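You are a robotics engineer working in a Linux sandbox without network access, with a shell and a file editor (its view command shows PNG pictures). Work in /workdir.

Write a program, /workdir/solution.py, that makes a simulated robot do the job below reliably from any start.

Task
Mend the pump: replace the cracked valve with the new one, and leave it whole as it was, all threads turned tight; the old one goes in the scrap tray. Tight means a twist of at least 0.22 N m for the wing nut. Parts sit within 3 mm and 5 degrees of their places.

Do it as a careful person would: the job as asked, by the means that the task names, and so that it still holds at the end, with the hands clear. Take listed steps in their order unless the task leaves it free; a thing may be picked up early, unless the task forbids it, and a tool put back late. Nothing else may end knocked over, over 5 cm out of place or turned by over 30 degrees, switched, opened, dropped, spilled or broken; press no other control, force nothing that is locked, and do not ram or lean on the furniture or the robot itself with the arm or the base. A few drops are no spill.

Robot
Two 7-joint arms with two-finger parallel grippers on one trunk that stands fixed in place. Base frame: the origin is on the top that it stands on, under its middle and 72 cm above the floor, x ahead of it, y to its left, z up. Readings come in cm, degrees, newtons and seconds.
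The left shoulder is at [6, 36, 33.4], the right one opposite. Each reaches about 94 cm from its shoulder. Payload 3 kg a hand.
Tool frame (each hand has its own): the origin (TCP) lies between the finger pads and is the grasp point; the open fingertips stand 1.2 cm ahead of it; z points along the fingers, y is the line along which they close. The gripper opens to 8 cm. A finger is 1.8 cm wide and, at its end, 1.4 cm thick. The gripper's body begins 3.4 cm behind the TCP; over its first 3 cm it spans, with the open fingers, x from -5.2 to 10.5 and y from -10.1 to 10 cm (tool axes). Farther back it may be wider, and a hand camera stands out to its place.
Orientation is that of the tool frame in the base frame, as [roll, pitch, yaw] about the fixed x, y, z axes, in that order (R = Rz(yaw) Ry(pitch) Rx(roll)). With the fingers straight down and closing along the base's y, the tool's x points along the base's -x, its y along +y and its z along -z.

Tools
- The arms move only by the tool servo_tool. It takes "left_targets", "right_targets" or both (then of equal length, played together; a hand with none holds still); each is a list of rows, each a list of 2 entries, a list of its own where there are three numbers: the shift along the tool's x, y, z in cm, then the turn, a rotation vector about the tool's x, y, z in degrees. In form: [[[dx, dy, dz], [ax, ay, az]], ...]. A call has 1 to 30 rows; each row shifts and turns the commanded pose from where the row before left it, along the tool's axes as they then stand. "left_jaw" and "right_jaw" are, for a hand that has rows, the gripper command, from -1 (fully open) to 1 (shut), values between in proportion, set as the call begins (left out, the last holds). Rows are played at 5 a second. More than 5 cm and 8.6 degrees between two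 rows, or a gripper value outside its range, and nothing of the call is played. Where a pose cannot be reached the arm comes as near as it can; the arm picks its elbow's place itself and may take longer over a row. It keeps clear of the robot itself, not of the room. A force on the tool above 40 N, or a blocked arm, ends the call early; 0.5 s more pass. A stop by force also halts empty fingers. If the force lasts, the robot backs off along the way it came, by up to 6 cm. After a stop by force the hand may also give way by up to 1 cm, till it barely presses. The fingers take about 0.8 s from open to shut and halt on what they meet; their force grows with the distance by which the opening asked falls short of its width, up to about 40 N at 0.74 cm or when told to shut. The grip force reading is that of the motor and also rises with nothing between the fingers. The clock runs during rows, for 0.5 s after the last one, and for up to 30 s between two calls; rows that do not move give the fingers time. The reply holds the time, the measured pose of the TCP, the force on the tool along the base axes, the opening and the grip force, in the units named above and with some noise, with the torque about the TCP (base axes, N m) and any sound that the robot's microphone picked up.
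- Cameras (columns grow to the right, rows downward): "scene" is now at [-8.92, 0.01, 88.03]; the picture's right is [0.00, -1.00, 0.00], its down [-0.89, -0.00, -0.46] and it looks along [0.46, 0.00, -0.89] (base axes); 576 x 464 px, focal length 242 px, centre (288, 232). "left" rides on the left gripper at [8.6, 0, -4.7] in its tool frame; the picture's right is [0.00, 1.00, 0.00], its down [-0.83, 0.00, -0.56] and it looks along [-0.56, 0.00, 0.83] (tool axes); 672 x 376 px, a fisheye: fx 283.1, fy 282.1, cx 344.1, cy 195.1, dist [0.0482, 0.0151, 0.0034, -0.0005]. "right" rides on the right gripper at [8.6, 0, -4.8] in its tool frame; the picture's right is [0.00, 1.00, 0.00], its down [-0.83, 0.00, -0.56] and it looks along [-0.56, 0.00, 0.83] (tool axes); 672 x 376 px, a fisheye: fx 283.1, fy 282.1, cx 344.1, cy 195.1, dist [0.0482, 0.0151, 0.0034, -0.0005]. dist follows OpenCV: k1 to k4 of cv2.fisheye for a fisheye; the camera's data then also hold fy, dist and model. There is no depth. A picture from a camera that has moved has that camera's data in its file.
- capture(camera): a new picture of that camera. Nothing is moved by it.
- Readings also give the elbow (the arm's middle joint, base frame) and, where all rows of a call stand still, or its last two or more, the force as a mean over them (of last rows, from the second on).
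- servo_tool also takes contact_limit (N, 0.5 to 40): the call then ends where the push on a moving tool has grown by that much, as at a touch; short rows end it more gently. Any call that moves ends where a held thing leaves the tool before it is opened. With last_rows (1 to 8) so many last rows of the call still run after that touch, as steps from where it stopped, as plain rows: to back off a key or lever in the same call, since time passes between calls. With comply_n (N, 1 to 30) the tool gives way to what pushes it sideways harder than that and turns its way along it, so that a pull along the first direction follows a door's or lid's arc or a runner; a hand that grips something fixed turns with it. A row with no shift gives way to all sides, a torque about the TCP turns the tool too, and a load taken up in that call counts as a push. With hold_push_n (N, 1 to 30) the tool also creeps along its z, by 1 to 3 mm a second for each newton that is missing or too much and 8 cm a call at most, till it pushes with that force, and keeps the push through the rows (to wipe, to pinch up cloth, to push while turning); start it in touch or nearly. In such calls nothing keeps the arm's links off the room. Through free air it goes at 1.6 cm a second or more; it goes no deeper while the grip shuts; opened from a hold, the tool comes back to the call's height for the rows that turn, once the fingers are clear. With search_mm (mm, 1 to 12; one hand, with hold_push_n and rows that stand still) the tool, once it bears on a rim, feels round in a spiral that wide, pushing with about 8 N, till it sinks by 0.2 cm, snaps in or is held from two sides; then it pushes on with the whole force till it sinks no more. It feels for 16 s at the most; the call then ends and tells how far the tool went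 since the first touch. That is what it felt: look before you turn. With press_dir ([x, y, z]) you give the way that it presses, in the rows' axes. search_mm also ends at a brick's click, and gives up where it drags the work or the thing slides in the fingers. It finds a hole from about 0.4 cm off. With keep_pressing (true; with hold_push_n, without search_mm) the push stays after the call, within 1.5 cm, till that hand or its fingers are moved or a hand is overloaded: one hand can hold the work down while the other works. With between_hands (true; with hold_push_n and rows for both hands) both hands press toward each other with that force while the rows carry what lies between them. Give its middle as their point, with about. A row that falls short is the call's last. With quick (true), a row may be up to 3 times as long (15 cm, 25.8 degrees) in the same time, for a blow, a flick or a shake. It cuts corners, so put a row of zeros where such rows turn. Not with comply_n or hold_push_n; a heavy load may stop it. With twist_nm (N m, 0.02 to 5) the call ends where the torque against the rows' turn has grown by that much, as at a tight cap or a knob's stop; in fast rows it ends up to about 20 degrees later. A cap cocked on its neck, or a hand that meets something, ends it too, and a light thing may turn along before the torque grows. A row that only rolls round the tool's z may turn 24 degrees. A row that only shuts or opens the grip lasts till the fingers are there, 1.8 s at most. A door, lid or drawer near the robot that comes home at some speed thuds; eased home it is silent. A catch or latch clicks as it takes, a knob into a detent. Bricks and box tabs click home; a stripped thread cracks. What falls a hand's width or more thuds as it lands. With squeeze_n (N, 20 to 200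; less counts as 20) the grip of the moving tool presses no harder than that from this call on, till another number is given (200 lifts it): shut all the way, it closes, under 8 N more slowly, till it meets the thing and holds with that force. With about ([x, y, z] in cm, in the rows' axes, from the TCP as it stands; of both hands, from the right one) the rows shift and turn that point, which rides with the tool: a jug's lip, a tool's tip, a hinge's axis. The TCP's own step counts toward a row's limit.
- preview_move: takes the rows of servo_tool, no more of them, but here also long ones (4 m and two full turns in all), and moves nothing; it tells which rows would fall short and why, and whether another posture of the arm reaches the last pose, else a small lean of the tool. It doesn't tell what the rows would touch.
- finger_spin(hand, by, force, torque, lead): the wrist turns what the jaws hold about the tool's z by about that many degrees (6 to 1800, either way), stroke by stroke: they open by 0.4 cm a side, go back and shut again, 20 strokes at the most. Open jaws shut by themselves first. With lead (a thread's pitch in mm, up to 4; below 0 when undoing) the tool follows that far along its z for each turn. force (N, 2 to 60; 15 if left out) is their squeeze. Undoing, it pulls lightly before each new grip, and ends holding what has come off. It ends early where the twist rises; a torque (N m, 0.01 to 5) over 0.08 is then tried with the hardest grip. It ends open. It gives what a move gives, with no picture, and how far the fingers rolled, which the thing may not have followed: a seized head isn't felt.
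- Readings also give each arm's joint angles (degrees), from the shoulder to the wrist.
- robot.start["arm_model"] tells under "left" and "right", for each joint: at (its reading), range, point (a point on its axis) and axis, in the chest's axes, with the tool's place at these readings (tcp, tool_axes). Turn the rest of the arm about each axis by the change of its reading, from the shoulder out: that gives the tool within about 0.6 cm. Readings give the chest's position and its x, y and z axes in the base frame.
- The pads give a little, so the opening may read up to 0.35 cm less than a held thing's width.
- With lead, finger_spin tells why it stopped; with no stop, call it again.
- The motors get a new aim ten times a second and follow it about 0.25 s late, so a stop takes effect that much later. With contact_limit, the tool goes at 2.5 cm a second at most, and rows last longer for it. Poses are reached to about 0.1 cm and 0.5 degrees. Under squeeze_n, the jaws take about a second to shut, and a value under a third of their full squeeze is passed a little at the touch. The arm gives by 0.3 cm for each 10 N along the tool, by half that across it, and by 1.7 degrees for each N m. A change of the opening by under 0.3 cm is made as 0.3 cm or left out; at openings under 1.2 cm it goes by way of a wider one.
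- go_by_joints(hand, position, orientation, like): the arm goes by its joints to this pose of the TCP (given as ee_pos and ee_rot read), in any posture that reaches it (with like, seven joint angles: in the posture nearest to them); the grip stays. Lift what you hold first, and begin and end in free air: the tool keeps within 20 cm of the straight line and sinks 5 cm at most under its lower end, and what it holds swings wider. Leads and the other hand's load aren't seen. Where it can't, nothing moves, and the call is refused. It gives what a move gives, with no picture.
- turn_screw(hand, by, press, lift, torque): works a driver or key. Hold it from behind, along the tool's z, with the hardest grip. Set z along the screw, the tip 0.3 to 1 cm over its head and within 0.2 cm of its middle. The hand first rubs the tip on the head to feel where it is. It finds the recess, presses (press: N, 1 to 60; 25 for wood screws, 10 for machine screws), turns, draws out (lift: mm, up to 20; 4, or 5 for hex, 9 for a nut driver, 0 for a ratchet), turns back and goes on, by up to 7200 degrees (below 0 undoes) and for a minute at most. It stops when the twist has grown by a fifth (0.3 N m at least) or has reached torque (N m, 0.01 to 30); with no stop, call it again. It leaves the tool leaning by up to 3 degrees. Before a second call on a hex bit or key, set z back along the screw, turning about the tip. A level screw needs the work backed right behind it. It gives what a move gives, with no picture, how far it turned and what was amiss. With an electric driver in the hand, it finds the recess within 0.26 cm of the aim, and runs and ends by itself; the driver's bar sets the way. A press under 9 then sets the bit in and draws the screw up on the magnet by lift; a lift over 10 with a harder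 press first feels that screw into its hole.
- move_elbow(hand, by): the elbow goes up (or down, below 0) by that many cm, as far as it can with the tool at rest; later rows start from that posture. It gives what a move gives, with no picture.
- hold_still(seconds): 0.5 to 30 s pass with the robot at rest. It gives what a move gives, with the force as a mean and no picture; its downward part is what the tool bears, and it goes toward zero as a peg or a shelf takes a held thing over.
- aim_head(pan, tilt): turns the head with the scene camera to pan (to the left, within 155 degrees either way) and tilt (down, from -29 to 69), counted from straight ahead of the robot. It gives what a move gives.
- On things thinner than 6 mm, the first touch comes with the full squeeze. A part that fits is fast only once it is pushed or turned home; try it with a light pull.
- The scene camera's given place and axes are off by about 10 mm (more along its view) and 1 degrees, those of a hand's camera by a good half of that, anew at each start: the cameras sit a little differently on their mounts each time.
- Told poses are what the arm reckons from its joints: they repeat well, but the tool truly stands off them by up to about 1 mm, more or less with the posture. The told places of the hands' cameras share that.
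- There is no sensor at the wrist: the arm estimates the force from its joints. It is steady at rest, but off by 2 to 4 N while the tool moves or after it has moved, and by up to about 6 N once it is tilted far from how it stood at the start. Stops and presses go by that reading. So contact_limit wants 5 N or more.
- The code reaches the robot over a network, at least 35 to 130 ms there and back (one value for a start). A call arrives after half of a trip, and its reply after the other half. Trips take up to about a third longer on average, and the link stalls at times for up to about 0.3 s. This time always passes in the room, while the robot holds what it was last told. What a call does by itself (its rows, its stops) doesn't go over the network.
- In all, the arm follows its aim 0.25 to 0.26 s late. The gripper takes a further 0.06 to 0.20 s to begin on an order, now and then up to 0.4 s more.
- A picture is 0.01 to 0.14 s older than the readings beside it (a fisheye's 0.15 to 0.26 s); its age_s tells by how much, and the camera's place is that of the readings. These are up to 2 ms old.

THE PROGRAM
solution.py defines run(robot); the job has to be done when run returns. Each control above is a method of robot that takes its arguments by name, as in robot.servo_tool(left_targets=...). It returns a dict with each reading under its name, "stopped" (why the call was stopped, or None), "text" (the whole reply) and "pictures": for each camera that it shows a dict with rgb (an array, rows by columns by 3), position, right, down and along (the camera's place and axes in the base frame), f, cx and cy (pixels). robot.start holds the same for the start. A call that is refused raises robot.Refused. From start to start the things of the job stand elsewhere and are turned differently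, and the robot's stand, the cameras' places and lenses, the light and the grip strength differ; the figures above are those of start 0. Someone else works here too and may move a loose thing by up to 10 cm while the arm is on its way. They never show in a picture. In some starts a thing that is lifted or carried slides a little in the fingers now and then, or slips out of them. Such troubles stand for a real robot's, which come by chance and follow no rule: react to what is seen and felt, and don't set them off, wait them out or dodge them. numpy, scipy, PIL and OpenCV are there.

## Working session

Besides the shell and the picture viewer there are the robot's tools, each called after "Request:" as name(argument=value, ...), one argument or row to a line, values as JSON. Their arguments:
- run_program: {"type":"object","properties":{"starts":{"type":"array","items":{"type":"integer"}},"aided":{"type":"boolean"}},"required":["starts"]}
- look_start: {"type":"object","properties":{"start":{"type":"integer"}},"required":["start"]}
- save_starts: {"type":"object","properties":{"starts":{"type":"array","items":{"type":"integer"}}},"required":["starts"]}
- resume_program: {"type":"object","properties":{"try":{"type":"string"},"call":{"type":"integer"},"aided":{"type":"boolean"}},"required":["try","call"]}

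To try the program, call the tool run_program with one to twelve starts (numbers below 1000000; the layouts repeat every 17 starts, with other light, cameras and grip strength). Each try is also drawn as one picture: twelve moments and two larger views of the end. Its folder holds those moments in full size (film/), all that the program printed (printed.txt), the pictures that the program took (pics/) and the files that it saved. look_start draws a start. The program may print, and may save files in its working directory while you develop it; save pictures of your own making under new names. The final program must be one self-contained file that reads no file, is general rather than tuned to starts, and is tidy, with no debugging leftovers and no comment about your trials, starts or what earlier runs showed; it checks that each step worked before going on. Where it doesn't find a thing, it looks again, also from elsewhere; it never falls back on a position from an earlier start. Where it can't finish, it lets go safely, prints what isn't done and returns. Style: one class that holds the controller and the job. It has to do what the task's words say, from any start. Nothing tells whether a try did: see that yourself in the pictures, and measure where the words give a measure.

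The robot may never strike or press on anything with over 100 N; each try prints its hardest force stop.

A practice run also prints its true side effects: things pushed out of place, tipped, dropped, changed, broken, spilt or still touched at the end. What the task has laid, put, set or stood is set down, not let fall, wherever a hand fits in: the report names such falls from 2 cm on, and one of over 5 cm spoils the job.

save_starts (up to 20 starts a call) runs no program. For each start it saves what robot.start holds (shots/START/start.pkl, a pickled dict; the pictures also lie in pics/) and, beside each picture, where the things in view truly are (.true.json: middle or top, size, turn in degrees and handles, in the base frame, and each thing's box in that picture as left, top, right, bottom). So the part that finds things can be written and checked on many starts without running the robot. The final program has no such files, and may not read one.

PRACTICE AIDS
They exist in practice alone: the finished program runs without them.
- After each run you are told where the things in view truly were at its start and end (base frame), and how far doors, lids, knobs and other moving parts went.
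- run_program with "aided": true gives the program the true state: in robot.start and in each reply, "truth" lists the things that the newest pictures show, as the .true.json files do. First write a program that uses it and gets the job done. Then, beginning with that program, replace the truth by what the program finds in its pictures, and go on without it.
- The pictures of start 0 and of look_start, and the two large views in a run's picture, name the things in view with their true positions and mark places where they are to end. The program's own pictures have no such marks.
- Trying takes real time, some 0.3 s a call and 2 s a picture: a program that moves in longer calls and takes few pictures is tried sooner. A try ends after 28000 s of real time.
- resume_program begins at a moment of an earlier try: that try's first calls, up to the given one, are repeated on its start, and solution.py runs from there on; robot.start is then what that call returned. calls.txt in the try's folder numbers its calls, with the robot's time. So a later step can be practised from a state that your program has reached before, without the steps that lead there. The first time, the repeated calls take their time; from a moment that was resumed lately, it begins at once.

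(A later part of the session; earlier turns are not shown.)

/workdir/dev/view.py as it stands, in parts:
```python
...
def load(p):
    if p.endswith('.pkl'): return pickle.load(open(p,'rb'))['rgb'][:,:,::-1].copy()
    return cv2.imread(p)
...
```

```bash
cd /workdir; cat dev/kin.py dev/plan.py dev/base.py dev/e8.py; cat /tmp/col.py
```

```text
import numpy as np, cv2, pickle
from scipy.spatial.transform import Rotation as Rot
np.set_printoptions(precision=2, suppress=True, linewidth=200)
DH = [(0,33.4,0),(0,0,-90),(0,31.6,90),(8.25,0,90),(-8.25,38.4,-90),(0,0,90),(8.8,0,90)]
SIGN = np.array([1,1,1,-1,1,-1,1.]); OFF = np.array([0,0,0,0,0,180,45.])
LO = np.array([-164,-99,-164,6,-164,-33,-209.]); HI = np.array([164,99,164,174,164,179,119.])
def frames(hand, q):
    """q (...,7) readings -> (...,9,4,4): link0..7, tool"""
    q = np.radians(np.asarray(q,float)*SIGN+OFF)
    T = np.broadcast_to(np.eye(4), q.shape[:-1]+(4,4)).copy(); T[...,:3,3] = [6,-36,0]
    out=[T]
    for i,(a,d,al) in enumerate(DH):
        c,s=np.cos(q[...,i]),np.sin(q[...,i]); ca,sa=np.cos(np.radians(al)),np.sin(np.radians(al))
        A=np.zeros(q.shape[:-1]+(4,4)); 
        A[...,0,0]=c;A[...,0,1]=-s;A[...,0,3]=a
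        A[...,1,0]=s*ca;A[...,1,1]=c*ca;A[...,1,2]=-sa;A[...,1,3]=-d*sa
        A[...,2,0]=s*sa;A[...,2,1]=c*sa;A[...,2,2]=ca;A[...,2,3]=d*ca;A[...,3,3]=1
        T=T@A; out.append(T)
    A=np.eye(4);A[:3,:3]=Rot.from_euler('z',135,degrees=True).as_matrix();A[2,3]=20.7
    out.append(T@A)
    F=np.stack(out,-3)
    if hand=='left':
        F=np.diag([1,-1,1,1.])@F
    return F
def project(pic, P, pos=None, R=None):
    pos = pic['position'] if pos is None else pos
    R = np.column_stack([pic['right'],pic['down'],pic['along']]) if R is None else R
    c=(np.asarray(P,float)-pos)@R
    if 'dist' not in pic:
        return np.stack([pic['cx']+pic['f']*c[...,0]/c[...,2], pic['cy']+pic['f']*c[...,1]/c[...,2]],-1)
    r=np.hypot(c[...,0],c[...,1])+1e-9; th=np.arctan2(r,c[...,2]); k=pic['dist']; t2=th*th
    d=th*(1+t2*(k[0]+t2*(k[1]+t2*(k[2]+t2*k[3]))))/r
    return np.stack([pic['cx']+pic['f']*c[...,0]*d, pic['cy']+pic['fy']*c[...,1]*d],-1)
def ray(pic, uv):
    uv=np.asarray(uv,float)
    x=(uv[...,0]-pic['cx'])/pic['f']; y=(uv[...,1]-pic['cy'])/pic.get('fy',pic['f'])
    if 'dist' in pic:
        r=np.hypot(x,y)+1e-12; th=r.copy(); k=pic['dist']
        for _ in range(12):
            t2=th*th; th=r/(1+t2*(k[0]+t2*(k[1]+t2*(k[2]+t2*k[3]))))
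        c=np.stack([x/r*np.sin(th),y/r*np.sin(th),np.cos(th)],-1)
    else:
        c=np.stack([x,y,np.ones_like(x)],-1); c/=np.linalg.norm(c,axis=-1,keepdims=True)
    return c@np.array([pic['right'],pic['down'],pic['along']])
def tri(*obs):
    A=np.zeros((3,3));b=np.zeros(3)
    for pic,uv in obs:
        d=ray(pic,uv);M=np.eye(3)-np.outer(d,d);A+=M;b+=M@pic['position']
    X=np.linalg.solve(A,b)
    return X,[np.round(project(p,X)-uv,1) for p,uv in obs]
def L(p): return pickle.load(open(p,'rb'))

# (link, from, to, radius, count)
RODS = [
 (0,(0,0,3),(0,0,12),6.6,3),(0,(-9,-3,3),(-9,3,3),6.4,2),(0,(-5,-3,3),(-5,3,3),6.4,2),(0,(-6,0,7),(-6,0,7),6.5,1),
 (1,(0,0,-19),(0,0,-13),5.6,2),(1,(0,-1.8,-9.7),(0,-7.4,0),5.6,4),(1,(0,-3,0),(0,-1,-5),5.6,2),
 (2,(0,0,7.4),(0,-13,0),5.6,5),(2,(0,0,3),(0,-5,1),5.6,2),(2,(0,-16,0),(0,-19,0),5.6,2),
 (3,(0,0,-10),(8.25,5.6,0),5.6,5),(3,(8.25,2,0),(4,1,-5),5.6,2),
 (4,(0,0,5.6),(-8.25,10,0),5.6,5),(4,(0,0,2),(-4,5,1),5.6,2),
 (5,(0,0,-26),(0,0,-22),5.6,2),(5,(0,3,-18),(0,3,-18),5.4,1),(5,(0,6.5,-14),(0,9,-5),3.8,4),(5,(0,5.5,0),(0,8,0),5.2,2),
 (6,(0,0,0),(8.8,0,0),5.1,4),(6,(8.8,3.9,0),(8.8,3.9,0),4.8,1),
 (7,(0,0,4),(0,0,7.5),4.6,2),(7,(3.3,3.3,8.3),(5.5,5.5,8.5),2.5,2),
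 (8,(0,-7.7,-5.9),(0,7.7,-5.9),2.7,9),(8,(0,-7.5,-8.2),(0,7.5,-8.2),3.1,7),
 (8,(-3.9,0,-5.2),(-3.9,0,-7),2.4,2),(8,(9.2,0,-5.8),(9.2,0,-5.8),2.3,1),(8,(3.5,0,-8.7),(7,0,-6.9),1.0,4),
]
LINK=np.concatenate([[l]*n for l,a,b,r,n in RODS]); CEN=np.concatenate([np.linspace(a,b,n) for l,a,b,r,n in RODS]); RAD=np.concatenate([[r]*n for l,a,b,r,n in RODS])
def spheres(hand,q):
    F=frames(hand,q)[...,LINK,:,:]
    return (F[...,:3,:3]@CEN[...,None])[...,0]+F[...,:3,3]
def draw_spheres(im,pic,C,R,s=1,col=(0,255,0)):
    for c,r in zip(C,R):
        v=c-pic['position'];D=np.linalg.norm(v)
        if D<r*1.05 or v@pic['along']<0.2*D: continue
        v/=D;a=np.cross(v,[0.3,0.5,0.8]);a/=np.linalg.norm(a);b=np.cross(v,a);t=np.linspace(0,2*np.pi,40)[:,None]
        rr=r*np.sqrt(1-(r/D)**2)
        uv=project(pic,c-v*r*r/D+rr*(a*np.cos(t)+b*np.sin(t)))
        cv2.polylines(im,[np.round((uv+0.5)*s).astype(np.int32)],True,col,1,cv2.LINE_AA)

def rz(a):
    a=np.asarray(a,float);c,s=np.cos(a),np.sin(a);M=np.zeros(a.shape+(3,3));M[...,0,0]=c;M[...,1,1]=c;M[...,0,1]=-s;M[...,1,0]=s;M[...,2,2]=1;return M
RX=Rot.from_euler('x',90,degrees=True).as_matrix()
def ik(hand,p,R,step=4):
    p=np.array(p,float)
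    if hand=='left':
        M=np.diag([1,-1,1.]);p=M@p;R=M@R@M
    q7=np.radians(np.arange(-164,164.1,step))
    R6=R@rz(np.radians(-135))@rz(-q7)@RX.T
    W=p-20.7*R[:,2]-8.8*R6[:,:,0]
    S=np.array([6,-36,33.4])
    v6=np.einsum('nij,ni->nj',R6,S-W)
    a,b=np.hypot(31.6,8.25),np.hypot(38.4,8.25)
    with np.errstate(invalid='ignore'):
        q4=np.arccos((a*a+b*b-(v6**2).sum(1))/(2*a*b))-np.pi-np.arctan2(8.25,31.6)-np.arctan2(8.25,38.4)
        vx=-8.25*np.cos(q4)-31.6*np.sin(q4)+8.25; vz=8.25*np.sin(q4)-31.6*np.cos(q4)-38.4
        s5=np.arcsin(v6[:,2]/vx)
    out=[]
    for q5 in (s5,np.where(s5>0,np.pi,-np.pi)-s5):
        q6=(np.arctan2(vz,vx*np.cos(q5))-np.arctan2(v6[:,1],v6[:,0]))%(2*np.pi)
        R3=R6@rz(-q6)@RX.T@rz(-q5)@RX@rz(-q4)@RX.T
        for sg in (1,-1):
            q2=sg*np.arccos(np.clip(R3[:,2,2],-1,1));q1=np.arctan2(sg*R3[:,1,2],sg*R3[:,0,2]);q3=np.arctan2(sg*R3[:,2,1],-sg*R3[:,2,0])
            out.append(np.stack([q1,q2,q3,q4,q5,q6,q7],1))
    Q=(np.degrees(np.concatenate(out))-OFF)*SIGN
    return Q[np.all((Q>LO)&(Q<HI),1)]
def down(yaw=0.0): return rz(np.radians(yaw))@np.diag([-1.,1,-1])
def lean(yaw,tilt,az):
    """hand's back leans by tilt toward azimuth az"""
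    a=np.radians(az);return Rot.from_rotvec(np.radians(tilt)*np.array([-np.sin(a),np.cos(a),0])).as_matrix()@down(yaw)
import sys; sys.path.insert(0,'/workdir/dev')
import numpy as np, json, time
from vis import pose, mk, move, Rot
from kin import frames, LO, HI, RODS, down, lean
import kin
def solve(T, Q, rounds=25):
    """damped least squares; T (N,4,4), Q (N,7)"""
    Q=np.array(Q,float); 
    for _ in range(rounds):
        F=frames('right',Q); tool=F[:,8]
        ax=F[:,1:8,:3,2]*kin.SIGN[:,None]
        J=np.concatenate([np.cross(ax,tool[:,None,:3,3]-F[:,1:8,:3,3])/20,ax],2)
        e=np.c_[(T[:,:3,3]-tool[:,:3,3])/20,Rot.from_matrix(T[:,:3,:3]@tool[:,:3,:3].transpose(0,2,1)).as_rotvec()]
        d=(J@np.linalg.solve(J.transpose(0,2,1)@J+1e-3*np.eye(6),e[...,None]))[...,0]
        d*=np.minimum(1,0.4/(np.abs(d).max(1,keepdims=True)+1e-9))
        Q=np.clip(Q+np.degrees(d),LO+3,HI-3)
    return Q,np.linalg.norm(e,axis=1)<0.004
def body(T,half,r=0): return (np.linalg.inv(T),np.array(half,float),r)
def post(T,r,z0,z1,x=0,y=0): return body(T@pose((x,y,(z0+z1)/2)),(0,0,(z1-z0)/2),r)
def slab(T,xs,ys,zs): return body(T@pose((sum(xs)/2,sum(ys)/2,sum(zs)/2)),(np.ptp(xs)/2,np.ptp(ys)/2,np.ptp(zs)/2))
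def dist(b,P):
    d=np.maximum(np.abs(move(b[0],P))-b[1],0)
    return np.hypot(np.maximum(np.hypot(d[...,0],d[...,1])-b[2],0),d[...,2])
I=np.eye(4)
MAST=[post(I,5,0,6.5),post(I,4,6,9),slab(I,(-9.5,7.6),(-2.6,2.6),(8.3,11.3)),post(pose((-1,0,11),(0,-11.5,0)),1.8,0,80)]
def pump_obs(P,barrel=True):
    o=[slab(P,(-9.5,9.5),(-5.5,5.5),(0,1.8)),post(P,0.4,0,20.4,x=6.4),post(P,0.4,0,20.4,x=-6.4),slab(P,(-7.8,7.8),(-3.4,3.4),(0,5.0))]
    if barrel: o+=[post(P,3.1,0,19.9),slab(P,(-7.9,7.9),(-1.4,1.4),(18,18.9)),slab(P,(-.8,.8),(0,9.2),(14.5,18.5))]
    return o
LINK,CEN,RAD=kin.LINK,kin.CEN,kin.RAD
DIS=LINK>=5; PROX=LINK<=2
def gaps(Q,obs,other,width=4,fobs=None):
    F=frames('right',Q); S=(F[:,LINK]@np.c_[CEN,np.ones(len(CEN))][...,None])[...,:3,0]
    fin=np.array([[0,s*(width/2+y),z] for s in(1,-1) for y,z in((0.7,0.2),(1.3,-1.6),(2,-3))]); fr=np.array([1,1.2,1.3]*2)
    FS=(F[:,8,None,:3,:3]@fin[...,None])[...,0]+F[:,8,None,:3,3]
    A=np.concatenate([S,FS],1); R=np.r_[RAD,fr]; Lk=np.r_[LINK,[9]*6]
    def pair(a,ra,b,rb):
        d2=(a*a).sum(-1)[:,:,None]+(b*b).sum(-1)[...,None,:]-2*a@np.swapaxes(b,-1,-2)
        return (np.sqrt(np.maximum(d2,0))-ra[:,None]-rb).min((1,2))
    own=pair(A[:,Lk>=5],R[Lk>=5],A[:,Lk<=2],R[Lk<=2])
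    fore=pair(A[:,Lk>=8],R[Lk>=8],A[:,Lk==5],R[Lk==5])
    oth=pair(A[:,Lk>=3],R[Lk>=3],other,RAD)
    mast=np.min([(dist(b,A[:,Lk>=3])-R[Lk>=3]).min(1) for b in MAST],0)
    m=(Lk>=3)&(Lk<9)
    env=np.min([(dist(b,A[:,m])-R[m]).min(1) for b in obs]+[(A[:,m,2]-R[m]).min(1)]+[(dist(b,FS)-fr).min(1)+1 for b in fobs or []],0)
    return np.c_[own,oth,mast,env,fore]
def seeds(T,swings=(0,)):
    p=T[:,:3,3]-20.7*T[:,:3,2]; az=np.degrees(np.arctan2(p[:,1]+36,p[:,0]-6))
    yaw=np.degrees(np.arctan2(-T[:,1,0],-T[:,0,0]))
    out=[]
    for s in swings:
        q=np.zeros((len(T),7)); q[:,0]=az-s; q[:,1]=15; q[:,2]=s; q[:,3]=135; q[:,5]=30; q[:,6]=(az-yaw+209)%360-209
        out.append(q)
    return np.concatenate(out),np.tile(T,(len(swings),1,1))
def layout(i):
    d={}
    for cam in('scene','left','right'):
        j=json.load(open(f'/workdir/shots/{i}/pics/000_{cam}.true.json'))
        for t in (j if isinstance(j,list) else j.get('things',j)): d.setdefault(t['name'],t)
    return d
if __name__=='__main__':
    for i in range(17):
        d=layout(i); print(i,{k:(v['centre'][:2],v['yaw']) for k,v in d.items() if k in('pump plunger','new valve','scrap tray','leaflet')})
import numpy as np, cv2, pickle, time
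from scipy.spatial.transform import Rotation as Rot
np.set_printoptions(precision=2, suppress=True, linewidth=200)

CAM_POS = np.array([8.6, 0, -4.75])
CAM_AX = np.array([[0,1,0],[-0.827,0,-0.562],[-0.562,0,0.827]]).T  # columns right, down, along in tool

def down(yaw=0.0):
    return Rot.from_euler('z', yaw, degrees=True).as_matrix() @ np.diag([-1.,1,-1])

class Dev:
    def __init__(s, robot):
        s.r = robot; s.last = robot.start; s.n = 0
    def pose(s, h):
        return np.array(s.last[h+'_ee_pos'], float), Rot.from_euler('xyz', s.last[h+'_ee_rot'], degrees=True).as_matrix()
    def rows(s, h, p, R, step=4.5, turn=8.0, frm=None):
        p0, R0 = frm if frm else s.pose(h)
        rv = Rot.from_matrix(R0.T @ R).as_rotvec()
        n = int(max(1, np.ceil(np.linalg.norm(p-p0)/step), np.ceil(np.degrees(np.linalg.norm(rv))/turn)))
        out = []; Rc = R0
        dR = Rot.from_rotvec(rv/n).as_matrix()
        for i in range(n):
            out.append([(Rc.T @ (np.array(p)-p0)/n).tolist(), np.degrees(rv/n).tolist()])
            Rc = Rc @ dR
        return out
    def report(s, h, tag=''):
        L = s.last
        print(tag, h, 't', L['t'], 'pos', L[h+'_ee_pos'], 'rot', L[h+'_ee_rot'], 'F', L[h+'_contact_force'], 'T', L[h+'_ft_torque'], 'w', L[h+'_grip_width'], 'gf', L[h+'_finger_force'], 'q', L[h+'_joint angles'], 'stopped', L['stopped'], 'pics', list(L.get('pictures', {})))
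        extra = [l for l in L['text'].split('\n') if not l.startswith(('left_', 'right_', 't:', 'chest', 'head pan'))]
        if extra: print('     TEXT:', extra)
    def go(s, h, p, R=None, step=4.5, turn=8.0, tag='', **kw):
        if R is None: R = s.pose(h)[1]
        rows = s.rows(h, np.array(p, float), R, step, turn)
        while rows:
            s.last = s.r.servo_tool(**{h+'_targets': rows[:30]}, **kw)
            rows = rows[30:]
            if s.last['stopped']: break
        s.report(h, tag)
        return s.last
    def jaw(s, h, w, n=4, **kw):
        s.last = s.r.servo_tool(**{h+'_targets': [[[0,0,0],[0,0,0]]]*n, h+'_jaw': float(np.clip(1-w/4, -1, 1))}, **kw)
        s.report(h, 'jaw')
    def call(s, name, h, **kw):
        s.last = getattr(s.r, name)(**kw); s.report(h, name); return s.last
    def snap(s, cam, name):
        out = s.r.capture(camera=cam)
        pic = out['pictures'][cam]
        pic = dict(pic)
        if cam != 'scene': pic['tool'] = s.pose(cam)
        pic['truth'] = out.get('truth')
        pickle.dump(pic, open(f'{name}.pkl', 'wb'))
        return pic
    @staticmethod
    def camera_pose(cam, target, up=(0,0,-1)):
        """tool pose for camera at cam looking at target, picture's up toward 'up'"""
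        a = np.array(target, float) - cam; a /= np.linalg.norm(a)
        d = -np.array(up, float); d -= a*(a@d); d /= np.linalg.norm(d)
        r = np.cross(d, a)
        R = np.column_stack([r, d, a]) @ np.linalg.inv(CAM_AX)
        R = Rot.from_matrix(R).as_matrix()
        return np.array(cam) - R @ CAM_POS, R

def truth(L, names=None):
    for t in L.get('truth') or []:
        if names and not any(n in t['name'] for n in names): continue
        print('       *', t['name'], t.get('centre', t.get('top')), t['size'], t['yaw'], t.get('tilt'), t.get('foot_top_z'), {k:v for k,v in t.items() if k not in ('name','centre','top','size','yaw','tilt','foot_top_z','box')})
import os
def nut_state(d, name, y):
    pic = d.snap('right', name)
    for t in pic['truth']:
        if t['name'] == 'wing nut' and abs(t['centre'][1]-y) < 2: print('   NUT', name, t['centre'], t['yaw'], t['tilt'], t['foot_top_z']); return t
def orbit(dist, n=400):
    th = np.linspace(0, 2*np.pi, n, endpoint=False)+1e-6
    P = np.stack([np.sign(np.cos(th))*1.4+dist*np.cos(th), np.sign(np.sin(th))*0.9+dist*np.sin(th)], 1)
    P = np.vstack([[1.4+dist, 0], P, [1.4+dist, 0]])
    s = np.r_[0, np.cumsum(np.linalg.norm(np.diff(P, axis=0), axis=1))]; s /= s[-1]
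    return lambda u: np.stack([np.interp(u % 1, s, P[:, 0]), np.interp(u % 1, s, P[:, 1])], -1)
def crank(d, c, u0, u1, z, per=15, dist=1.25, **kw):
    f = orbit(dist); p, R = d.pose('right')
    us = np.linspace(u0, u1, int(np.ceil(abs(u1-u0)*per))+1)[1:]
    rows = []
    for u in us:
        q = np.r_[np.array(c[:2])+f(u), z]; rows.append([(R.T@(q-p)).tolist(), [0,0,0]]); p = q
    return d.call('servo_tool', 'right', right_targets=rows, **kw)
def plunger_out(d):
    d.go('right', [30,0,40], down(45)); d.go('right', [17,10,32], down(90))
    d.go('right', [17,10,25.2], down(90), step=2); d.jaw('right', 0, n=1, squeeze_n=200)
    d.go('right', [17,10,39], down(90), step=3); d.go('right', [42,-20,39], down(90)); d.go('right', [42,-20,17], down(90))
    d.go('right', [42,-20,15.35], down(90), step=0.4); d.jaw('right', 5, n=1); d.go('right', [42,-20,30], down(90))
def torque_curve(d, c, sgn, yaw, n, step):
    for k in range(n):
        d.last = d.r.servo_tool(right_targets=[[[0,0,0],[0,0,sgn*step]]]+[[[0,0,0],[0,0,0]]]*2); L = d.last
        extra = [l for l in L['text'].split('\n') if not l.startswith(('left', 'right', 't:', 'chest', 'head pan'))]
        print('TQ', k, L['right_ee_rot'][2], L['right_ft_torque'], L['right_contact_force'], L['right_grip_width'], L['stopped'], extra)
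        if k % 4 == 3: nut_state(d, f'tq{k}', c[1])

def run(robot):
    d = Dev(robot); start = int(os.getcwd().split('start')[-1]); v = start//17
    plunger_out(d)
    c = np.array([17, 3.6, 0])
    def spin_off(c, tag):
        d.go('right', c+[2.65,0,30], down(90), right_jaw=1); d.go('right', c+[2.65,0,21.6], down(90), step=2)
        crank(d, c, 0, 0.3, 21.6, per=40)
        for k in range(3): crank(d, c, 2*k+0.3, 2*k+2.3, 21.6)
        d.go('right', d.pose('right')[0]+[0,0,3], down(90))
        d.go('right', c+[0,0,25], down(90), right_jaw=0.25)
        t = nut_state(d, tag+'c', c[1]); yaw = (t['yaw']-30) % 180+30
        d.go('right', c+[0,0,25], down(yaw)); d.go('right', c+[0,0,21.1], down(yaw), step=1); d.jaw('right', 0, n=1)
        nut_state(d, tag+'g', c[1])
        d.go('right', c+[0,0,23], down(yaw), step=0.3, contact_limit=8)
        nut_state(d, tag+'d', c[1]); return yaw
    def look(name, cam, tgt):
        p, R = d.camera_pose(np.array(cam, float), tgt); d.go('right', p, R); truth(d.snap('right', name), ['barrel', 'valve', 'nut'])
    if v == 0:
        for i, c in enumerate([np.array([17,3.6,0]), np.array([17,16.4,0])]):
            yaw = spin_off(c, f'n{i}')
            d.go('right', c+[0,0,30], down(yaw)); s = np.array([32,-2+8*i,0])
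            d.go('right', s+[0,0,30], down(90)); d.go('right', s+[0,0,3], down(90)); d.go('right', s+[0,0,1.5], down(90), step=0.4)
            d.jaw('right', 3, n=1); d.snap('right', f'set{i}a'); d.go('right', s+[0,0,5], down(90)); truth(d.snap('right', f'set{i}'), ['nut'])
            if i == 0:
                d.go('right', s+[0,0,6], down(10)); d.go('right', s+[0,0,1.8], down(10), right_jaw=-1); d.snap('right', 'nside0')
                d.go('right', s+[-2,0,2.0], down(10)); d.snap('right', 'nside1'); d.go('right', s+[0,0,8], down(10))
            d.go('right', s+[0,0,30], down(90), right_jaw=-1)
        d.go('right', [17,10,28], down(90)); d.snap('right', 'b0')
        d.go('right', [17,10,24], down(132)); d.snap('right', 'b1')
        d.go('right', [17,10,18.3], down(132), step=1.5); d.snap('right', 'b2'); d.jaw('right', 0, n=1)
        d.snap('right', 'b3')
        d.go('right', [17,10,21.3], down(132), step=0.4); truth(d.snap('right', 'b4'), ['barrel', 'valve'])
        d.go('right', [17,10,36], down(132), step=2); truth(d.snap('right', 'b5'), ['barrel', 'valve'])
        d.go('right', [48,0,36], down(132)); d.go('right', [48,0,14.5], down(132)); d.go('right', [48,0,12.95], down(132), step=0.4); d.jaw('right', 8, n=1)
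        d.go('right', [48,0,22], down(132), step=2); truth(d.snap('right', 'b6'), ['barrel'])
        d.go('right', [48,0,30], down(90)); d.go('right', [17,10,30], down(90)); d.snap('right', 's0')
        d.go('right', [17,10,25], down(128)); d.snap('right', 's1')
        d.go('right', [17,10,14], down(128), step=2, right_jaw=0); d.snap('right', 's2')
        d.go('right', [17,10,7.1], down(128), step=1.5); d.snap('right', 's3'); d.jaw('right', 0, n=1); d.snap('right', 's4')
        d.go('right', [17,10,11], down(128), step=1); truth(d.snap('right', 's5'), ['valve'])
        d.go('right', [17,10,28], down(128), step=3)
        d.go('right', [28,-10,28], down(128));  d.go('right', [28,-10,4], down(128)); d.go('right', [28,-10,2.1], down(128), step=0.4); d.jaw('right', 5, n=1)
        d.go('right', [28,-10,6], down(128)); truth(d.snap('right', 's6'), ['valve']); d.go('right', [28,-10,28], down(128))
        d.go('right', [17,10,28], down(128)); d.snap('right', 's7'); d.go('right', [17,10,10], down(128), step=2); d.snap('right', 's8')
        d.go('right', [17,10,30], down(128), step=3)
    else:
        yaw = spin_off(c, 'n')
        yaw2 = yaw + (70 if yaw < 110 else -70)
        d.go('right', c+[0,0,23], down(yaw2)); nut_state(d, 'up', c[1])
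        off = np.array([0.15, 0.0, 0]) if v == 3 else 0
        d.go('right', c+off+[0,0,21.1], down(yaw2), step=0.2, contact_limit=10); nut_state(d, 'on', c[1])
        if v == 2:
            d.call('servo_tool', 'right', right_targets=[[[0,0,0],[0,0,8]]]*6, hold_push_n=4); nut_state(d, 'on2', c[1])
        d.jaw('right', 3, n=1); d.go('right', c+[0,0,25]); d.go('right', c+[0,0,25], down(90), right_jaw=1)
        t = nut_state(d, 'on3', c[1]); u = ((t['yaw']+90) % 180)/360
        f = orbit(1.25); d.go('right', np.r_[c[:2]+f(u), 25], down(90)); d.go('right', np.r_[c[:2]+f(u), 21.6], down(90), step=1)
        for k in range(4):
            crank(d, c, u, u-1, 21.6); u -= 1; nut_state(d, f'in{k}', c[1])
        for k in range(6):
            L = crank(d, c, u, u-0.5, 21.6, per=40, contact_limit=15); u -= 0.5; nut_state(d, f'slow{k}', c[1])
            if L['stopped']: break
        p = d.pose('right')[0]; r = p[:2]-c[:2]; 
        g = f(u+0.25)
        t = np.array([np.sign(r[1]), 0, 0.])
        for k in range(8):
            d.call('servo_tool', 'right', right_targets=[[(d.pose('right')[1].T@t*0.1).tolist(), [0,0,0]]]+[[[0,0,0],[0,0,0]]]*2); nut_state(d, f'push{k}', c[1])
    print('.'+' '*1500+'.')
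import pickle,json,sys
exec(open('/workdir/src/a_shapes.py').read()+open('/workdir/src/b_vision.py').read())
np.set_printoptions(precision=2,suppress=True,linewidth=200)
def told(p):
    T=np.eye(4); T[:3,:3]=np.column_stack([p['right'],p['down'],p['along']]); T[:3,3]=p['position']; return T
def fit(model,T,pics,sig,mount,ms,reaches):
    T0=T; d=np.zeros(12); d[6:]=mount
    for reach in reaches:
        H=np.diag(1/np.r_[sig,ms]**2); b=-H@np.r_[d[:6],d[6:]]; good=n=0
        for p in pics:
            T=T0@pose(*d[:6]); C=told(p)@pose(*d[6:]); ln=outline(model,T,p,C,[])
            if not len(ln.points): continue
            off,c=nearest_edges(p['img'],ln,reach); M=inv(C)@T; X=apply(M,ln.points)
            D=np.stack([((project(p,X+1e-4*e)[0]-ln.pixels)*ln.normals).sum(1)/1e-4 for e in np.eye(3)],1); Dm=D@M[:3,:3]
            J=np.c_[Dm,np.radians(np.cross(ln.points,Dm)),-D,-np.radians(np.cross(X,D))]
            sc=max(0.6,reach/3); w=np.clip((c-0.03)/0.15,0,1)/(1+(off/sc)**2)**2/sc**2/3
            H+=J.T@(J*w[:,None]); b+=J.T@(w*off); good+=((np.abs(off)<1.2)&(c>0.06)).sum(); n+=len(off)
        d+=np.linalg.solve(H,b)
    return T0@pose(*d[:6]),d[6:],good/n
PUMP=MODELS['foot']+placed(MODELS['barrel'],pose(z=5.4))+placed(MODELS['plunger'],pose(z=9.9))
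ims=[]
for s,c in((1,(12,15)),(4,(12,5)),(12,(17,20)),(14,(12,15))):
    pics=[pickle.load(open(f'/workdir/runs/008_start{s}/c{i}.pkl','rb')) for i in range(5)]
    for p in pics: p['img']=cv2.GaussianBlur(p['rgb'].astype(np.float32),(0,0),0.6)
    for k in range(3):
        T,m,q=fit(PUMP,pose(c[0]+np.random.randn()*.4,c[1]+np.random.randn()*.4,rz=90+np.random.randn()*3),pics,[2,2,1e-3,1e-3,1e-3,10],np.zeros(6),[.6]*6,[14,14,10,10,7,7,5,5,3,3,2,2])
        print(s,twist(T),m,round(q,2))
    print([p['tool'][0] for p in pics])
    for p in pics[::2]:
        im=p['rgb'][:,:,::-1].copy()
        for u in outline(PUMP,T,p,told(p)@pose(*m),[]).pixels: cv2.circle(im,tuple(np.round(u*16).astype(int)),8,(255,0,255),-1,cv2.LINE_AA,4)
        ims.append(im[:,50:620])
cv2.imwrite('/tmp/a.png',np.vstack([np.hstack(ims[i:i+3]) for i in range(0,len(ims),3)]))
```

```bash
cd /workdir; ls shots/0 shots/0/pics; cat shots/0/pics/000_scene.true.json | head -c 3000; echo; cat shots/0/pics/000_scene.json; cat dev/f2.py | head -60; cat dev/f4.py; cat dev/view.py
```

```text
shots/0:
pics
start.pkl

shots/0/pics:
000_left.json
000_left.png
000_left.true.json
000_right.json
000_right.png
000_right.true.json
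000_scene.json
000_scene.png
000_scene.true.json
{"time_s": 0.0, "things": [{"name": "new valve", "centre": [11.8, -11.1, 1.1], "size": [5.0, 5.0, 2.1], "yaw": -87.0, "tilt": 0, "foot_top_z": [0.0, 2.1], "box": [316, 299, 331, 314]}, {"name": "pump barrel", "centre": [13.9, 10.0, 12.6], "size": [15.8, 12.3, 14.5], "yaw": -90.0, "tilt": 0, "foot_top_z": [5.4, 19.9], "box": [232, 269, 285, 308]}, {"name": "pump plunger", "centre": [17.0, 10.0, 17.9], "size": [7.2, 6.0, 16.1], "yaw": -90.0, "tilt": 0, "foot_top_z": [9.9, 26.0], "box": [242, 262, 269, 282]}, {"name": "wing nut", "centre": [17.0, 16.4, 20.1], "size": [3.8, 1.6, 2.4], "yaw": -90.0, "tilt": 0, "foot_top_z": [18.9, 21.3], "box": [229, 269, 242, 276]}, {"name": "wing nut", "centre": [17.0, 3.6, 20.1], "size": [3.8, 1.6, 2.4], "yaw": -90.0, "tilt": 0, "foot_top_z": [18.9, 21.3], "box": [273, 269, 287, 276]}, {"name": "scrap", "top": [21.5, -23.0, 0.4], "size": [11.4, 9.4], "yaw": -92.0}, {"name": "leaflet", "centre": [47.8, 32.5, 13.3], "size": [42.0, 19.3, 26.5], "yaw": -83.0, "tilt": 0, "foot_top_z": [0.0, 26.5], "box": [133, 159, 267, 243]}]}
{"position": [-8.92, 0.01, 88.03], "right": [0.0012, -1.0, 0.0], "down": [-0.8866, -0.001, -0.4625], "along": [0.4625, 0.0005, -0.8866], "f": 242.0, "cx": 288.0, "cy": 232.0, "age_s": 0.05}from f1 import *
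import sys
def things(i):
    d={}
    for t in json.load(open(f'/workdir/shots/{i}/pics/000_scene.true.json'))['things']: d.setdefault(t['name'],t)
    return d
def show(name,opts,Ts,obs,oth,w,fobs=None,mags=None,lim=(0,)):
    Q,G,k=best(Ts,obs,oth,w,fobs); sc=np.minimum(G[:,:3].min(1)-1.5,G[:,3]); out=[]
    m=np.array(mags)[k] if mags is not None else np.zeros(len(k))
    for l in lim:
        j=np.argmax(np.where(m<=l,sc,-99)); out.append(f'{opts[k[j]]} {G[j,:4]} q3={Q[j,2]:.0f}')
    print('  ',name,' | '.join(out))
seen=set()
for i in range(17):
    d=things(i); pp=d['pump plunger']['centre']; P=pose((*pp[:2],0),(0,0,90)); nut=move(P,np.array([6.4,0,0]))
    oth=left(-np.degrees(np.arctan2(nut[1]-36,nut[0]-6))-10); leaf=tent(d['leaflet']['centre'],d['leaflet']['yaw'])
    print(i,pp[:2],d['scrap'],d['new valve']['centre'][:2]) if 0 else print(i,pp[:2],d['scrap']['top'][:2],d['scrap']['yaw'],d['new valve']['centre'][:2])
    if tuple(pp) not in seen:
        seen.add(tuple(pp))
        o=[(y,0,b) for y in(90,270) for b in(-15,0,15)]; show('plunger',o,[mk((*pp[:2],25.1),tilt(*x)) for x in o],leaf,oth,4,mags=[abs(x[2]) for x in o],lim=(0,15))
        for y in(48,132,228,312): show('barrel',[y],[mk((*pp[:2],18.3),down(y))],leaf+pump_obs(P,False)[1:3],oth,8)
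        for y in(52,128,232,308): show('seat',[y],[mk((*pp[:2],7.5),down(y))],leaf+pump_obs(P,False),oth,3.5)
    tr=pose((*d['scrap']['top'][:2],0),(0,0,d['scrap']['yaw'])); walls=[slab(tr,(-6,6),(s*4.8,s*5),(0,2.2)) for s in(1,-1)]+[slab(tr,(s*5.8,s*6),(-5,5),(0,2.2)) for s in(1,-1)]
    key=tuple(d['scrap']['top'])
    if key not in seen:
        seen.add(key)
        o=[(y,a,b,x0,y0) for y in range(0,360,15) for a in(-30,-15,0,15,30) for b in(-45,-30,-15,0,15,30) for x0,y0 in((0,0),(2,1),(-2,1),(2,-1),(-2,-1))]
        show('tray',o,[mk(move(tr,np.array([x[3],x[4],3.0])),tilt(*x[:3])) for x in o],leaf+pump_obs(P,False)+walls,oth,3.5,mags=[np.hypot(*x[1:3]) for x in o],lim=(0,15,22,30,45))
    v=d['new valve']['centre']
    o=[(y,0,b) for y in range(0,360,10) for b in(-50,-40,-30,-20,-10,0,10,20)]
    show('valve',o,[mk((*v[:2],2.0),tilt(*x)) for x in o],leaf+pump_obs(P,False)+walls,oth,4,pump_obs(P,False)+walls,mags=[abs(x[2]) for x in o],lim=(0,20,50))
from f1 import *
import re
def log(p):
    out=[]
    for l in open(p):
        m=re.search(r' right t .* pos (\[.*?\]) rot (\[.*?\]) .* q (\[.*?\]) stopped',l)
        if m and not l.startswith('go_by'): out.append([np.array(eval(x)) for x in m.groups()])
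    return out
for f in('010_start0','005_start0','011_start34'):
    Lg=log(f'../runs/{f}/printed.txt'); 
    for (p0,r0,q0),(p1,r1,q1) in zip(Lg,Lg[1:]):
        R0,R1=[Rot.from_euler('xyz',r,degrees=True) for r in(r0,r1)]; rv=(R0.inv()*R1).as_rotvec()
        if np.linalg.norm(p1-p0)<12 and np.linalg.norm(rv)<0.5: continue
        q=q0[None]
        for t in np.linspace(0,1,13)[1:]: q,ok=solve(mk(p0+t*(p1-p0),(R0*Rot.from_rotvec(rv*t)).as_matrix())[None],q,5)
        print(f,p1.round(),'dyaw',round(np.degrees(rv[2])),'q3',q0[2],'->',q1[2],'err',(q[0]-q1).round())
import sys, pickle, numpy as np, cv2
def load(p):
    if p.endswith('.pkl'): return pickle.load(open(p,'rb'))['rgb'][:,:,::-1].copy()
    return cv2.imread(p)
if __name__=='__main__':
    out, scale, cols = sys.argv[1], float(sys.argv[2]), int(sys.argv[3])
    ims=[]
    for a in sys.argv[4:]:
        f,*c = a.split(':')
        im=load(f)
        if c:
            x0,y0,x1,y1=map(int,c[0].split(',')); im=im[y0:y1,x0:x1]
        ims.append(cv2.resize(im,None,fx=scale,fy=scale,interpolation=cv2.INTER_CUBIC))
    H=max(i.shape[0] for i in ims); W=max(i.shape[1] for i in ims)
    rows=(len(ims)+cols-1)//cols
    M=np.zeros((H*rows,W*cols,3),np.uint8)
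    for k,i in enumerate(ims): M[H*(k//cols):H*(k//cols)+i.shape[0],W*(k%cols):W*(k%cols)+i.shape[1]]=i
    cv2.imwrite(out,M)
```

View /workdir/start0/pics/000_scene.png

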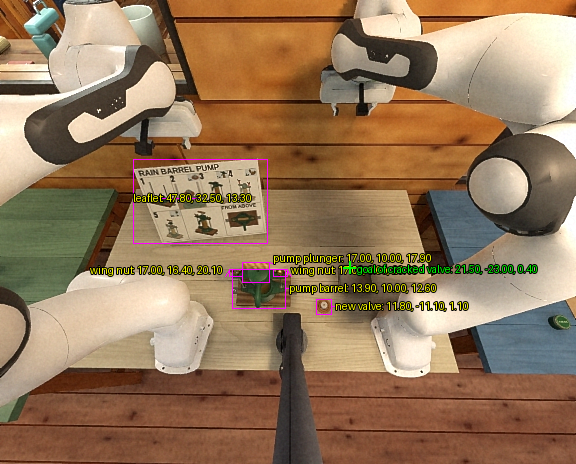

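```bash
cd /workdir; python dev/view.py /tmp/a.png 1.3 4 $(for i in 0 1 2 4 7 11 12 13 14 15 16 9; do echo shots/$i/pics/000_scene.png:100,150,480,390; done)
```

```text
(no output)
```

View /tmp/a.png

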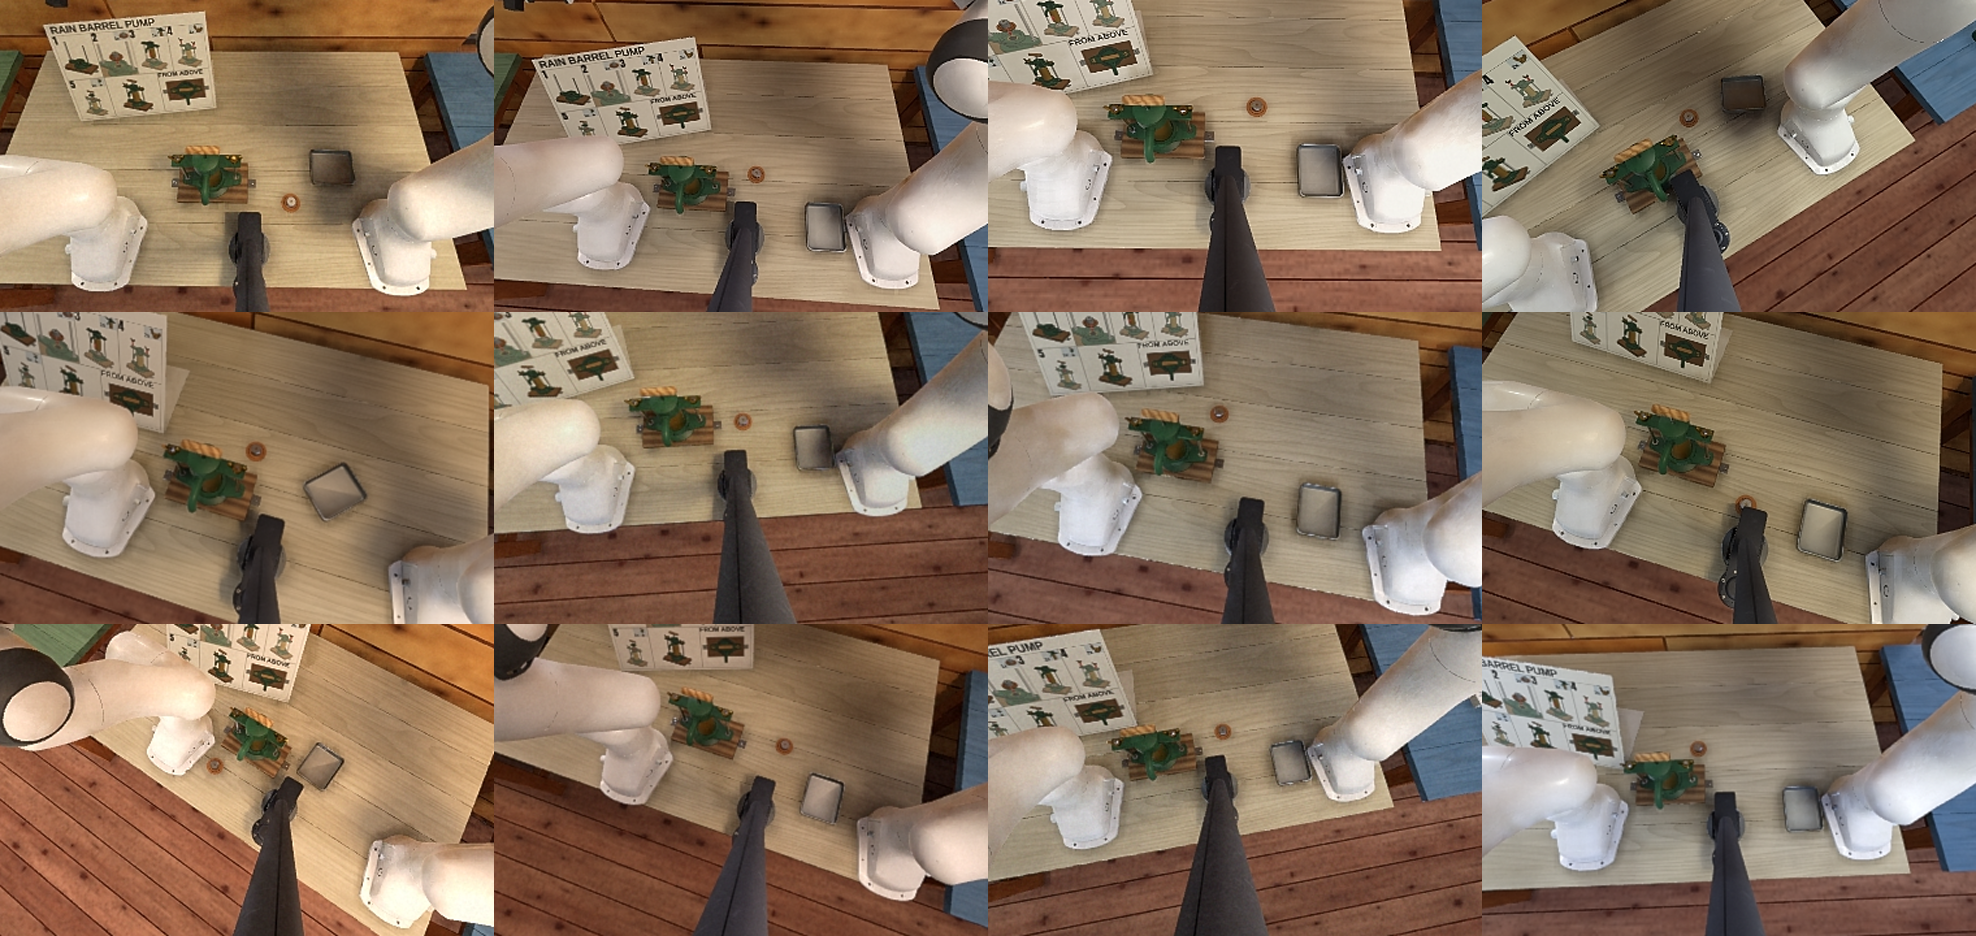

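```bash
cd /workdir; python dev/view.py /tmp/a.png 0.7 4 runs/008_start4/c{0,2,4}.pkl runs/008_start12/c1.pkl runs/010_start0/{b0,b2,b5,b6,s0,s2,s5,s6,set0,n0c,n0d,nside0}.pkl; ls runs/010_start0/*.pkl | xargs -n1 basename | tr '\n' ' '; ls runs/008_start4; python - <<'E'
import pickle
s=pickle.load(open('/workdir/shots/3/start.pkl','rb'))
print(s.keys()); print(s['pictures']['scene'].keys()); print(s['arm_model']['right'])
E
```

```text
b0.pkl b1.pkl b2.pkl b3.pkl b4.pkl b5.pkl b6.pkl n0c.pkl n0d.pkl n0g.pkl n1c.pkl n1d.pkl n1g.pkl nside0.pkl nside1.pkl s0.pkl s1.pkl s2.pkl s3.pkl s4.pkl s5.pkl s6.pkl s7.pkl s8.pkl set0.pkl set0a.pkl set1.pkl set1a.pkl c0.pkl
c1.pkl
c2.pkl
c3.pkl
c4.pkl
calls.txt
film
film.png
pics
printed.txt
scene0.pkl
solution.py
dict_keys(['stopped', 'text', 't', 'left_ee_pos', 'left_ee_rot', 'left_contact_force', 'left_ft_torque', 'left_grip_width', 'left_finger_force', 'left_joint angles', 'left_elbow', 'right_ee_pos', 'right_ee_rot', 'right_contact_force', 'right_ft_torque', 'right_grip_width', 'right_finger_force', 'right_joint angles', 'right_elbow', 'chest position', 'chest axes', 'head pan, tilt', 'pictures', 'arm_model'])
dict_keys(['position', 'right', 'down', 'along', 'f', 'cx', 'cy', 'age_s', 'rgb'])
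{'at': [43.77, -5.94, 4.79, 106.19, 0.49, 79.73, 48.51], 'range': [[-164.0, 164.0], [-99.0, 99.0], [-164.0, 164.0], [6.0, 174.0], [-164.0, 164.0], [-33.0, 179.0], [-209.0, 119.0]], 'point': [[6.0, -36.0, 0.0], [6.0, -36.0, 0.0], [3.64, -38.26, 31.43], [9.06, -32.11, 32.29], [35.05, -2.68, 33.56], [35.05, -2.68, 33.56], [40.88, 3.9, 22.86]], 'axis': [[0.0, 0.0, 1.0], [-0.6918, 0.7221, 0.0], [-0.0748, -0.0716, 0.9946], [-0.7494, 0.662, -0.0087], [0.6526, 0.7364, -0.1782], [-0.7484, 0.6632, -0.0002], [0.0002, -0.0001, -1.0]], 'slides': [False, False, False, False, False, False, False], 'tcp': [40.89, 3.9, 12.86], 'tool_axes': [[-1.0, 0.001, -0.0002], [0.001, 1.0, -0.0001], [0.0002, -0.0001, -1.0]]}
```

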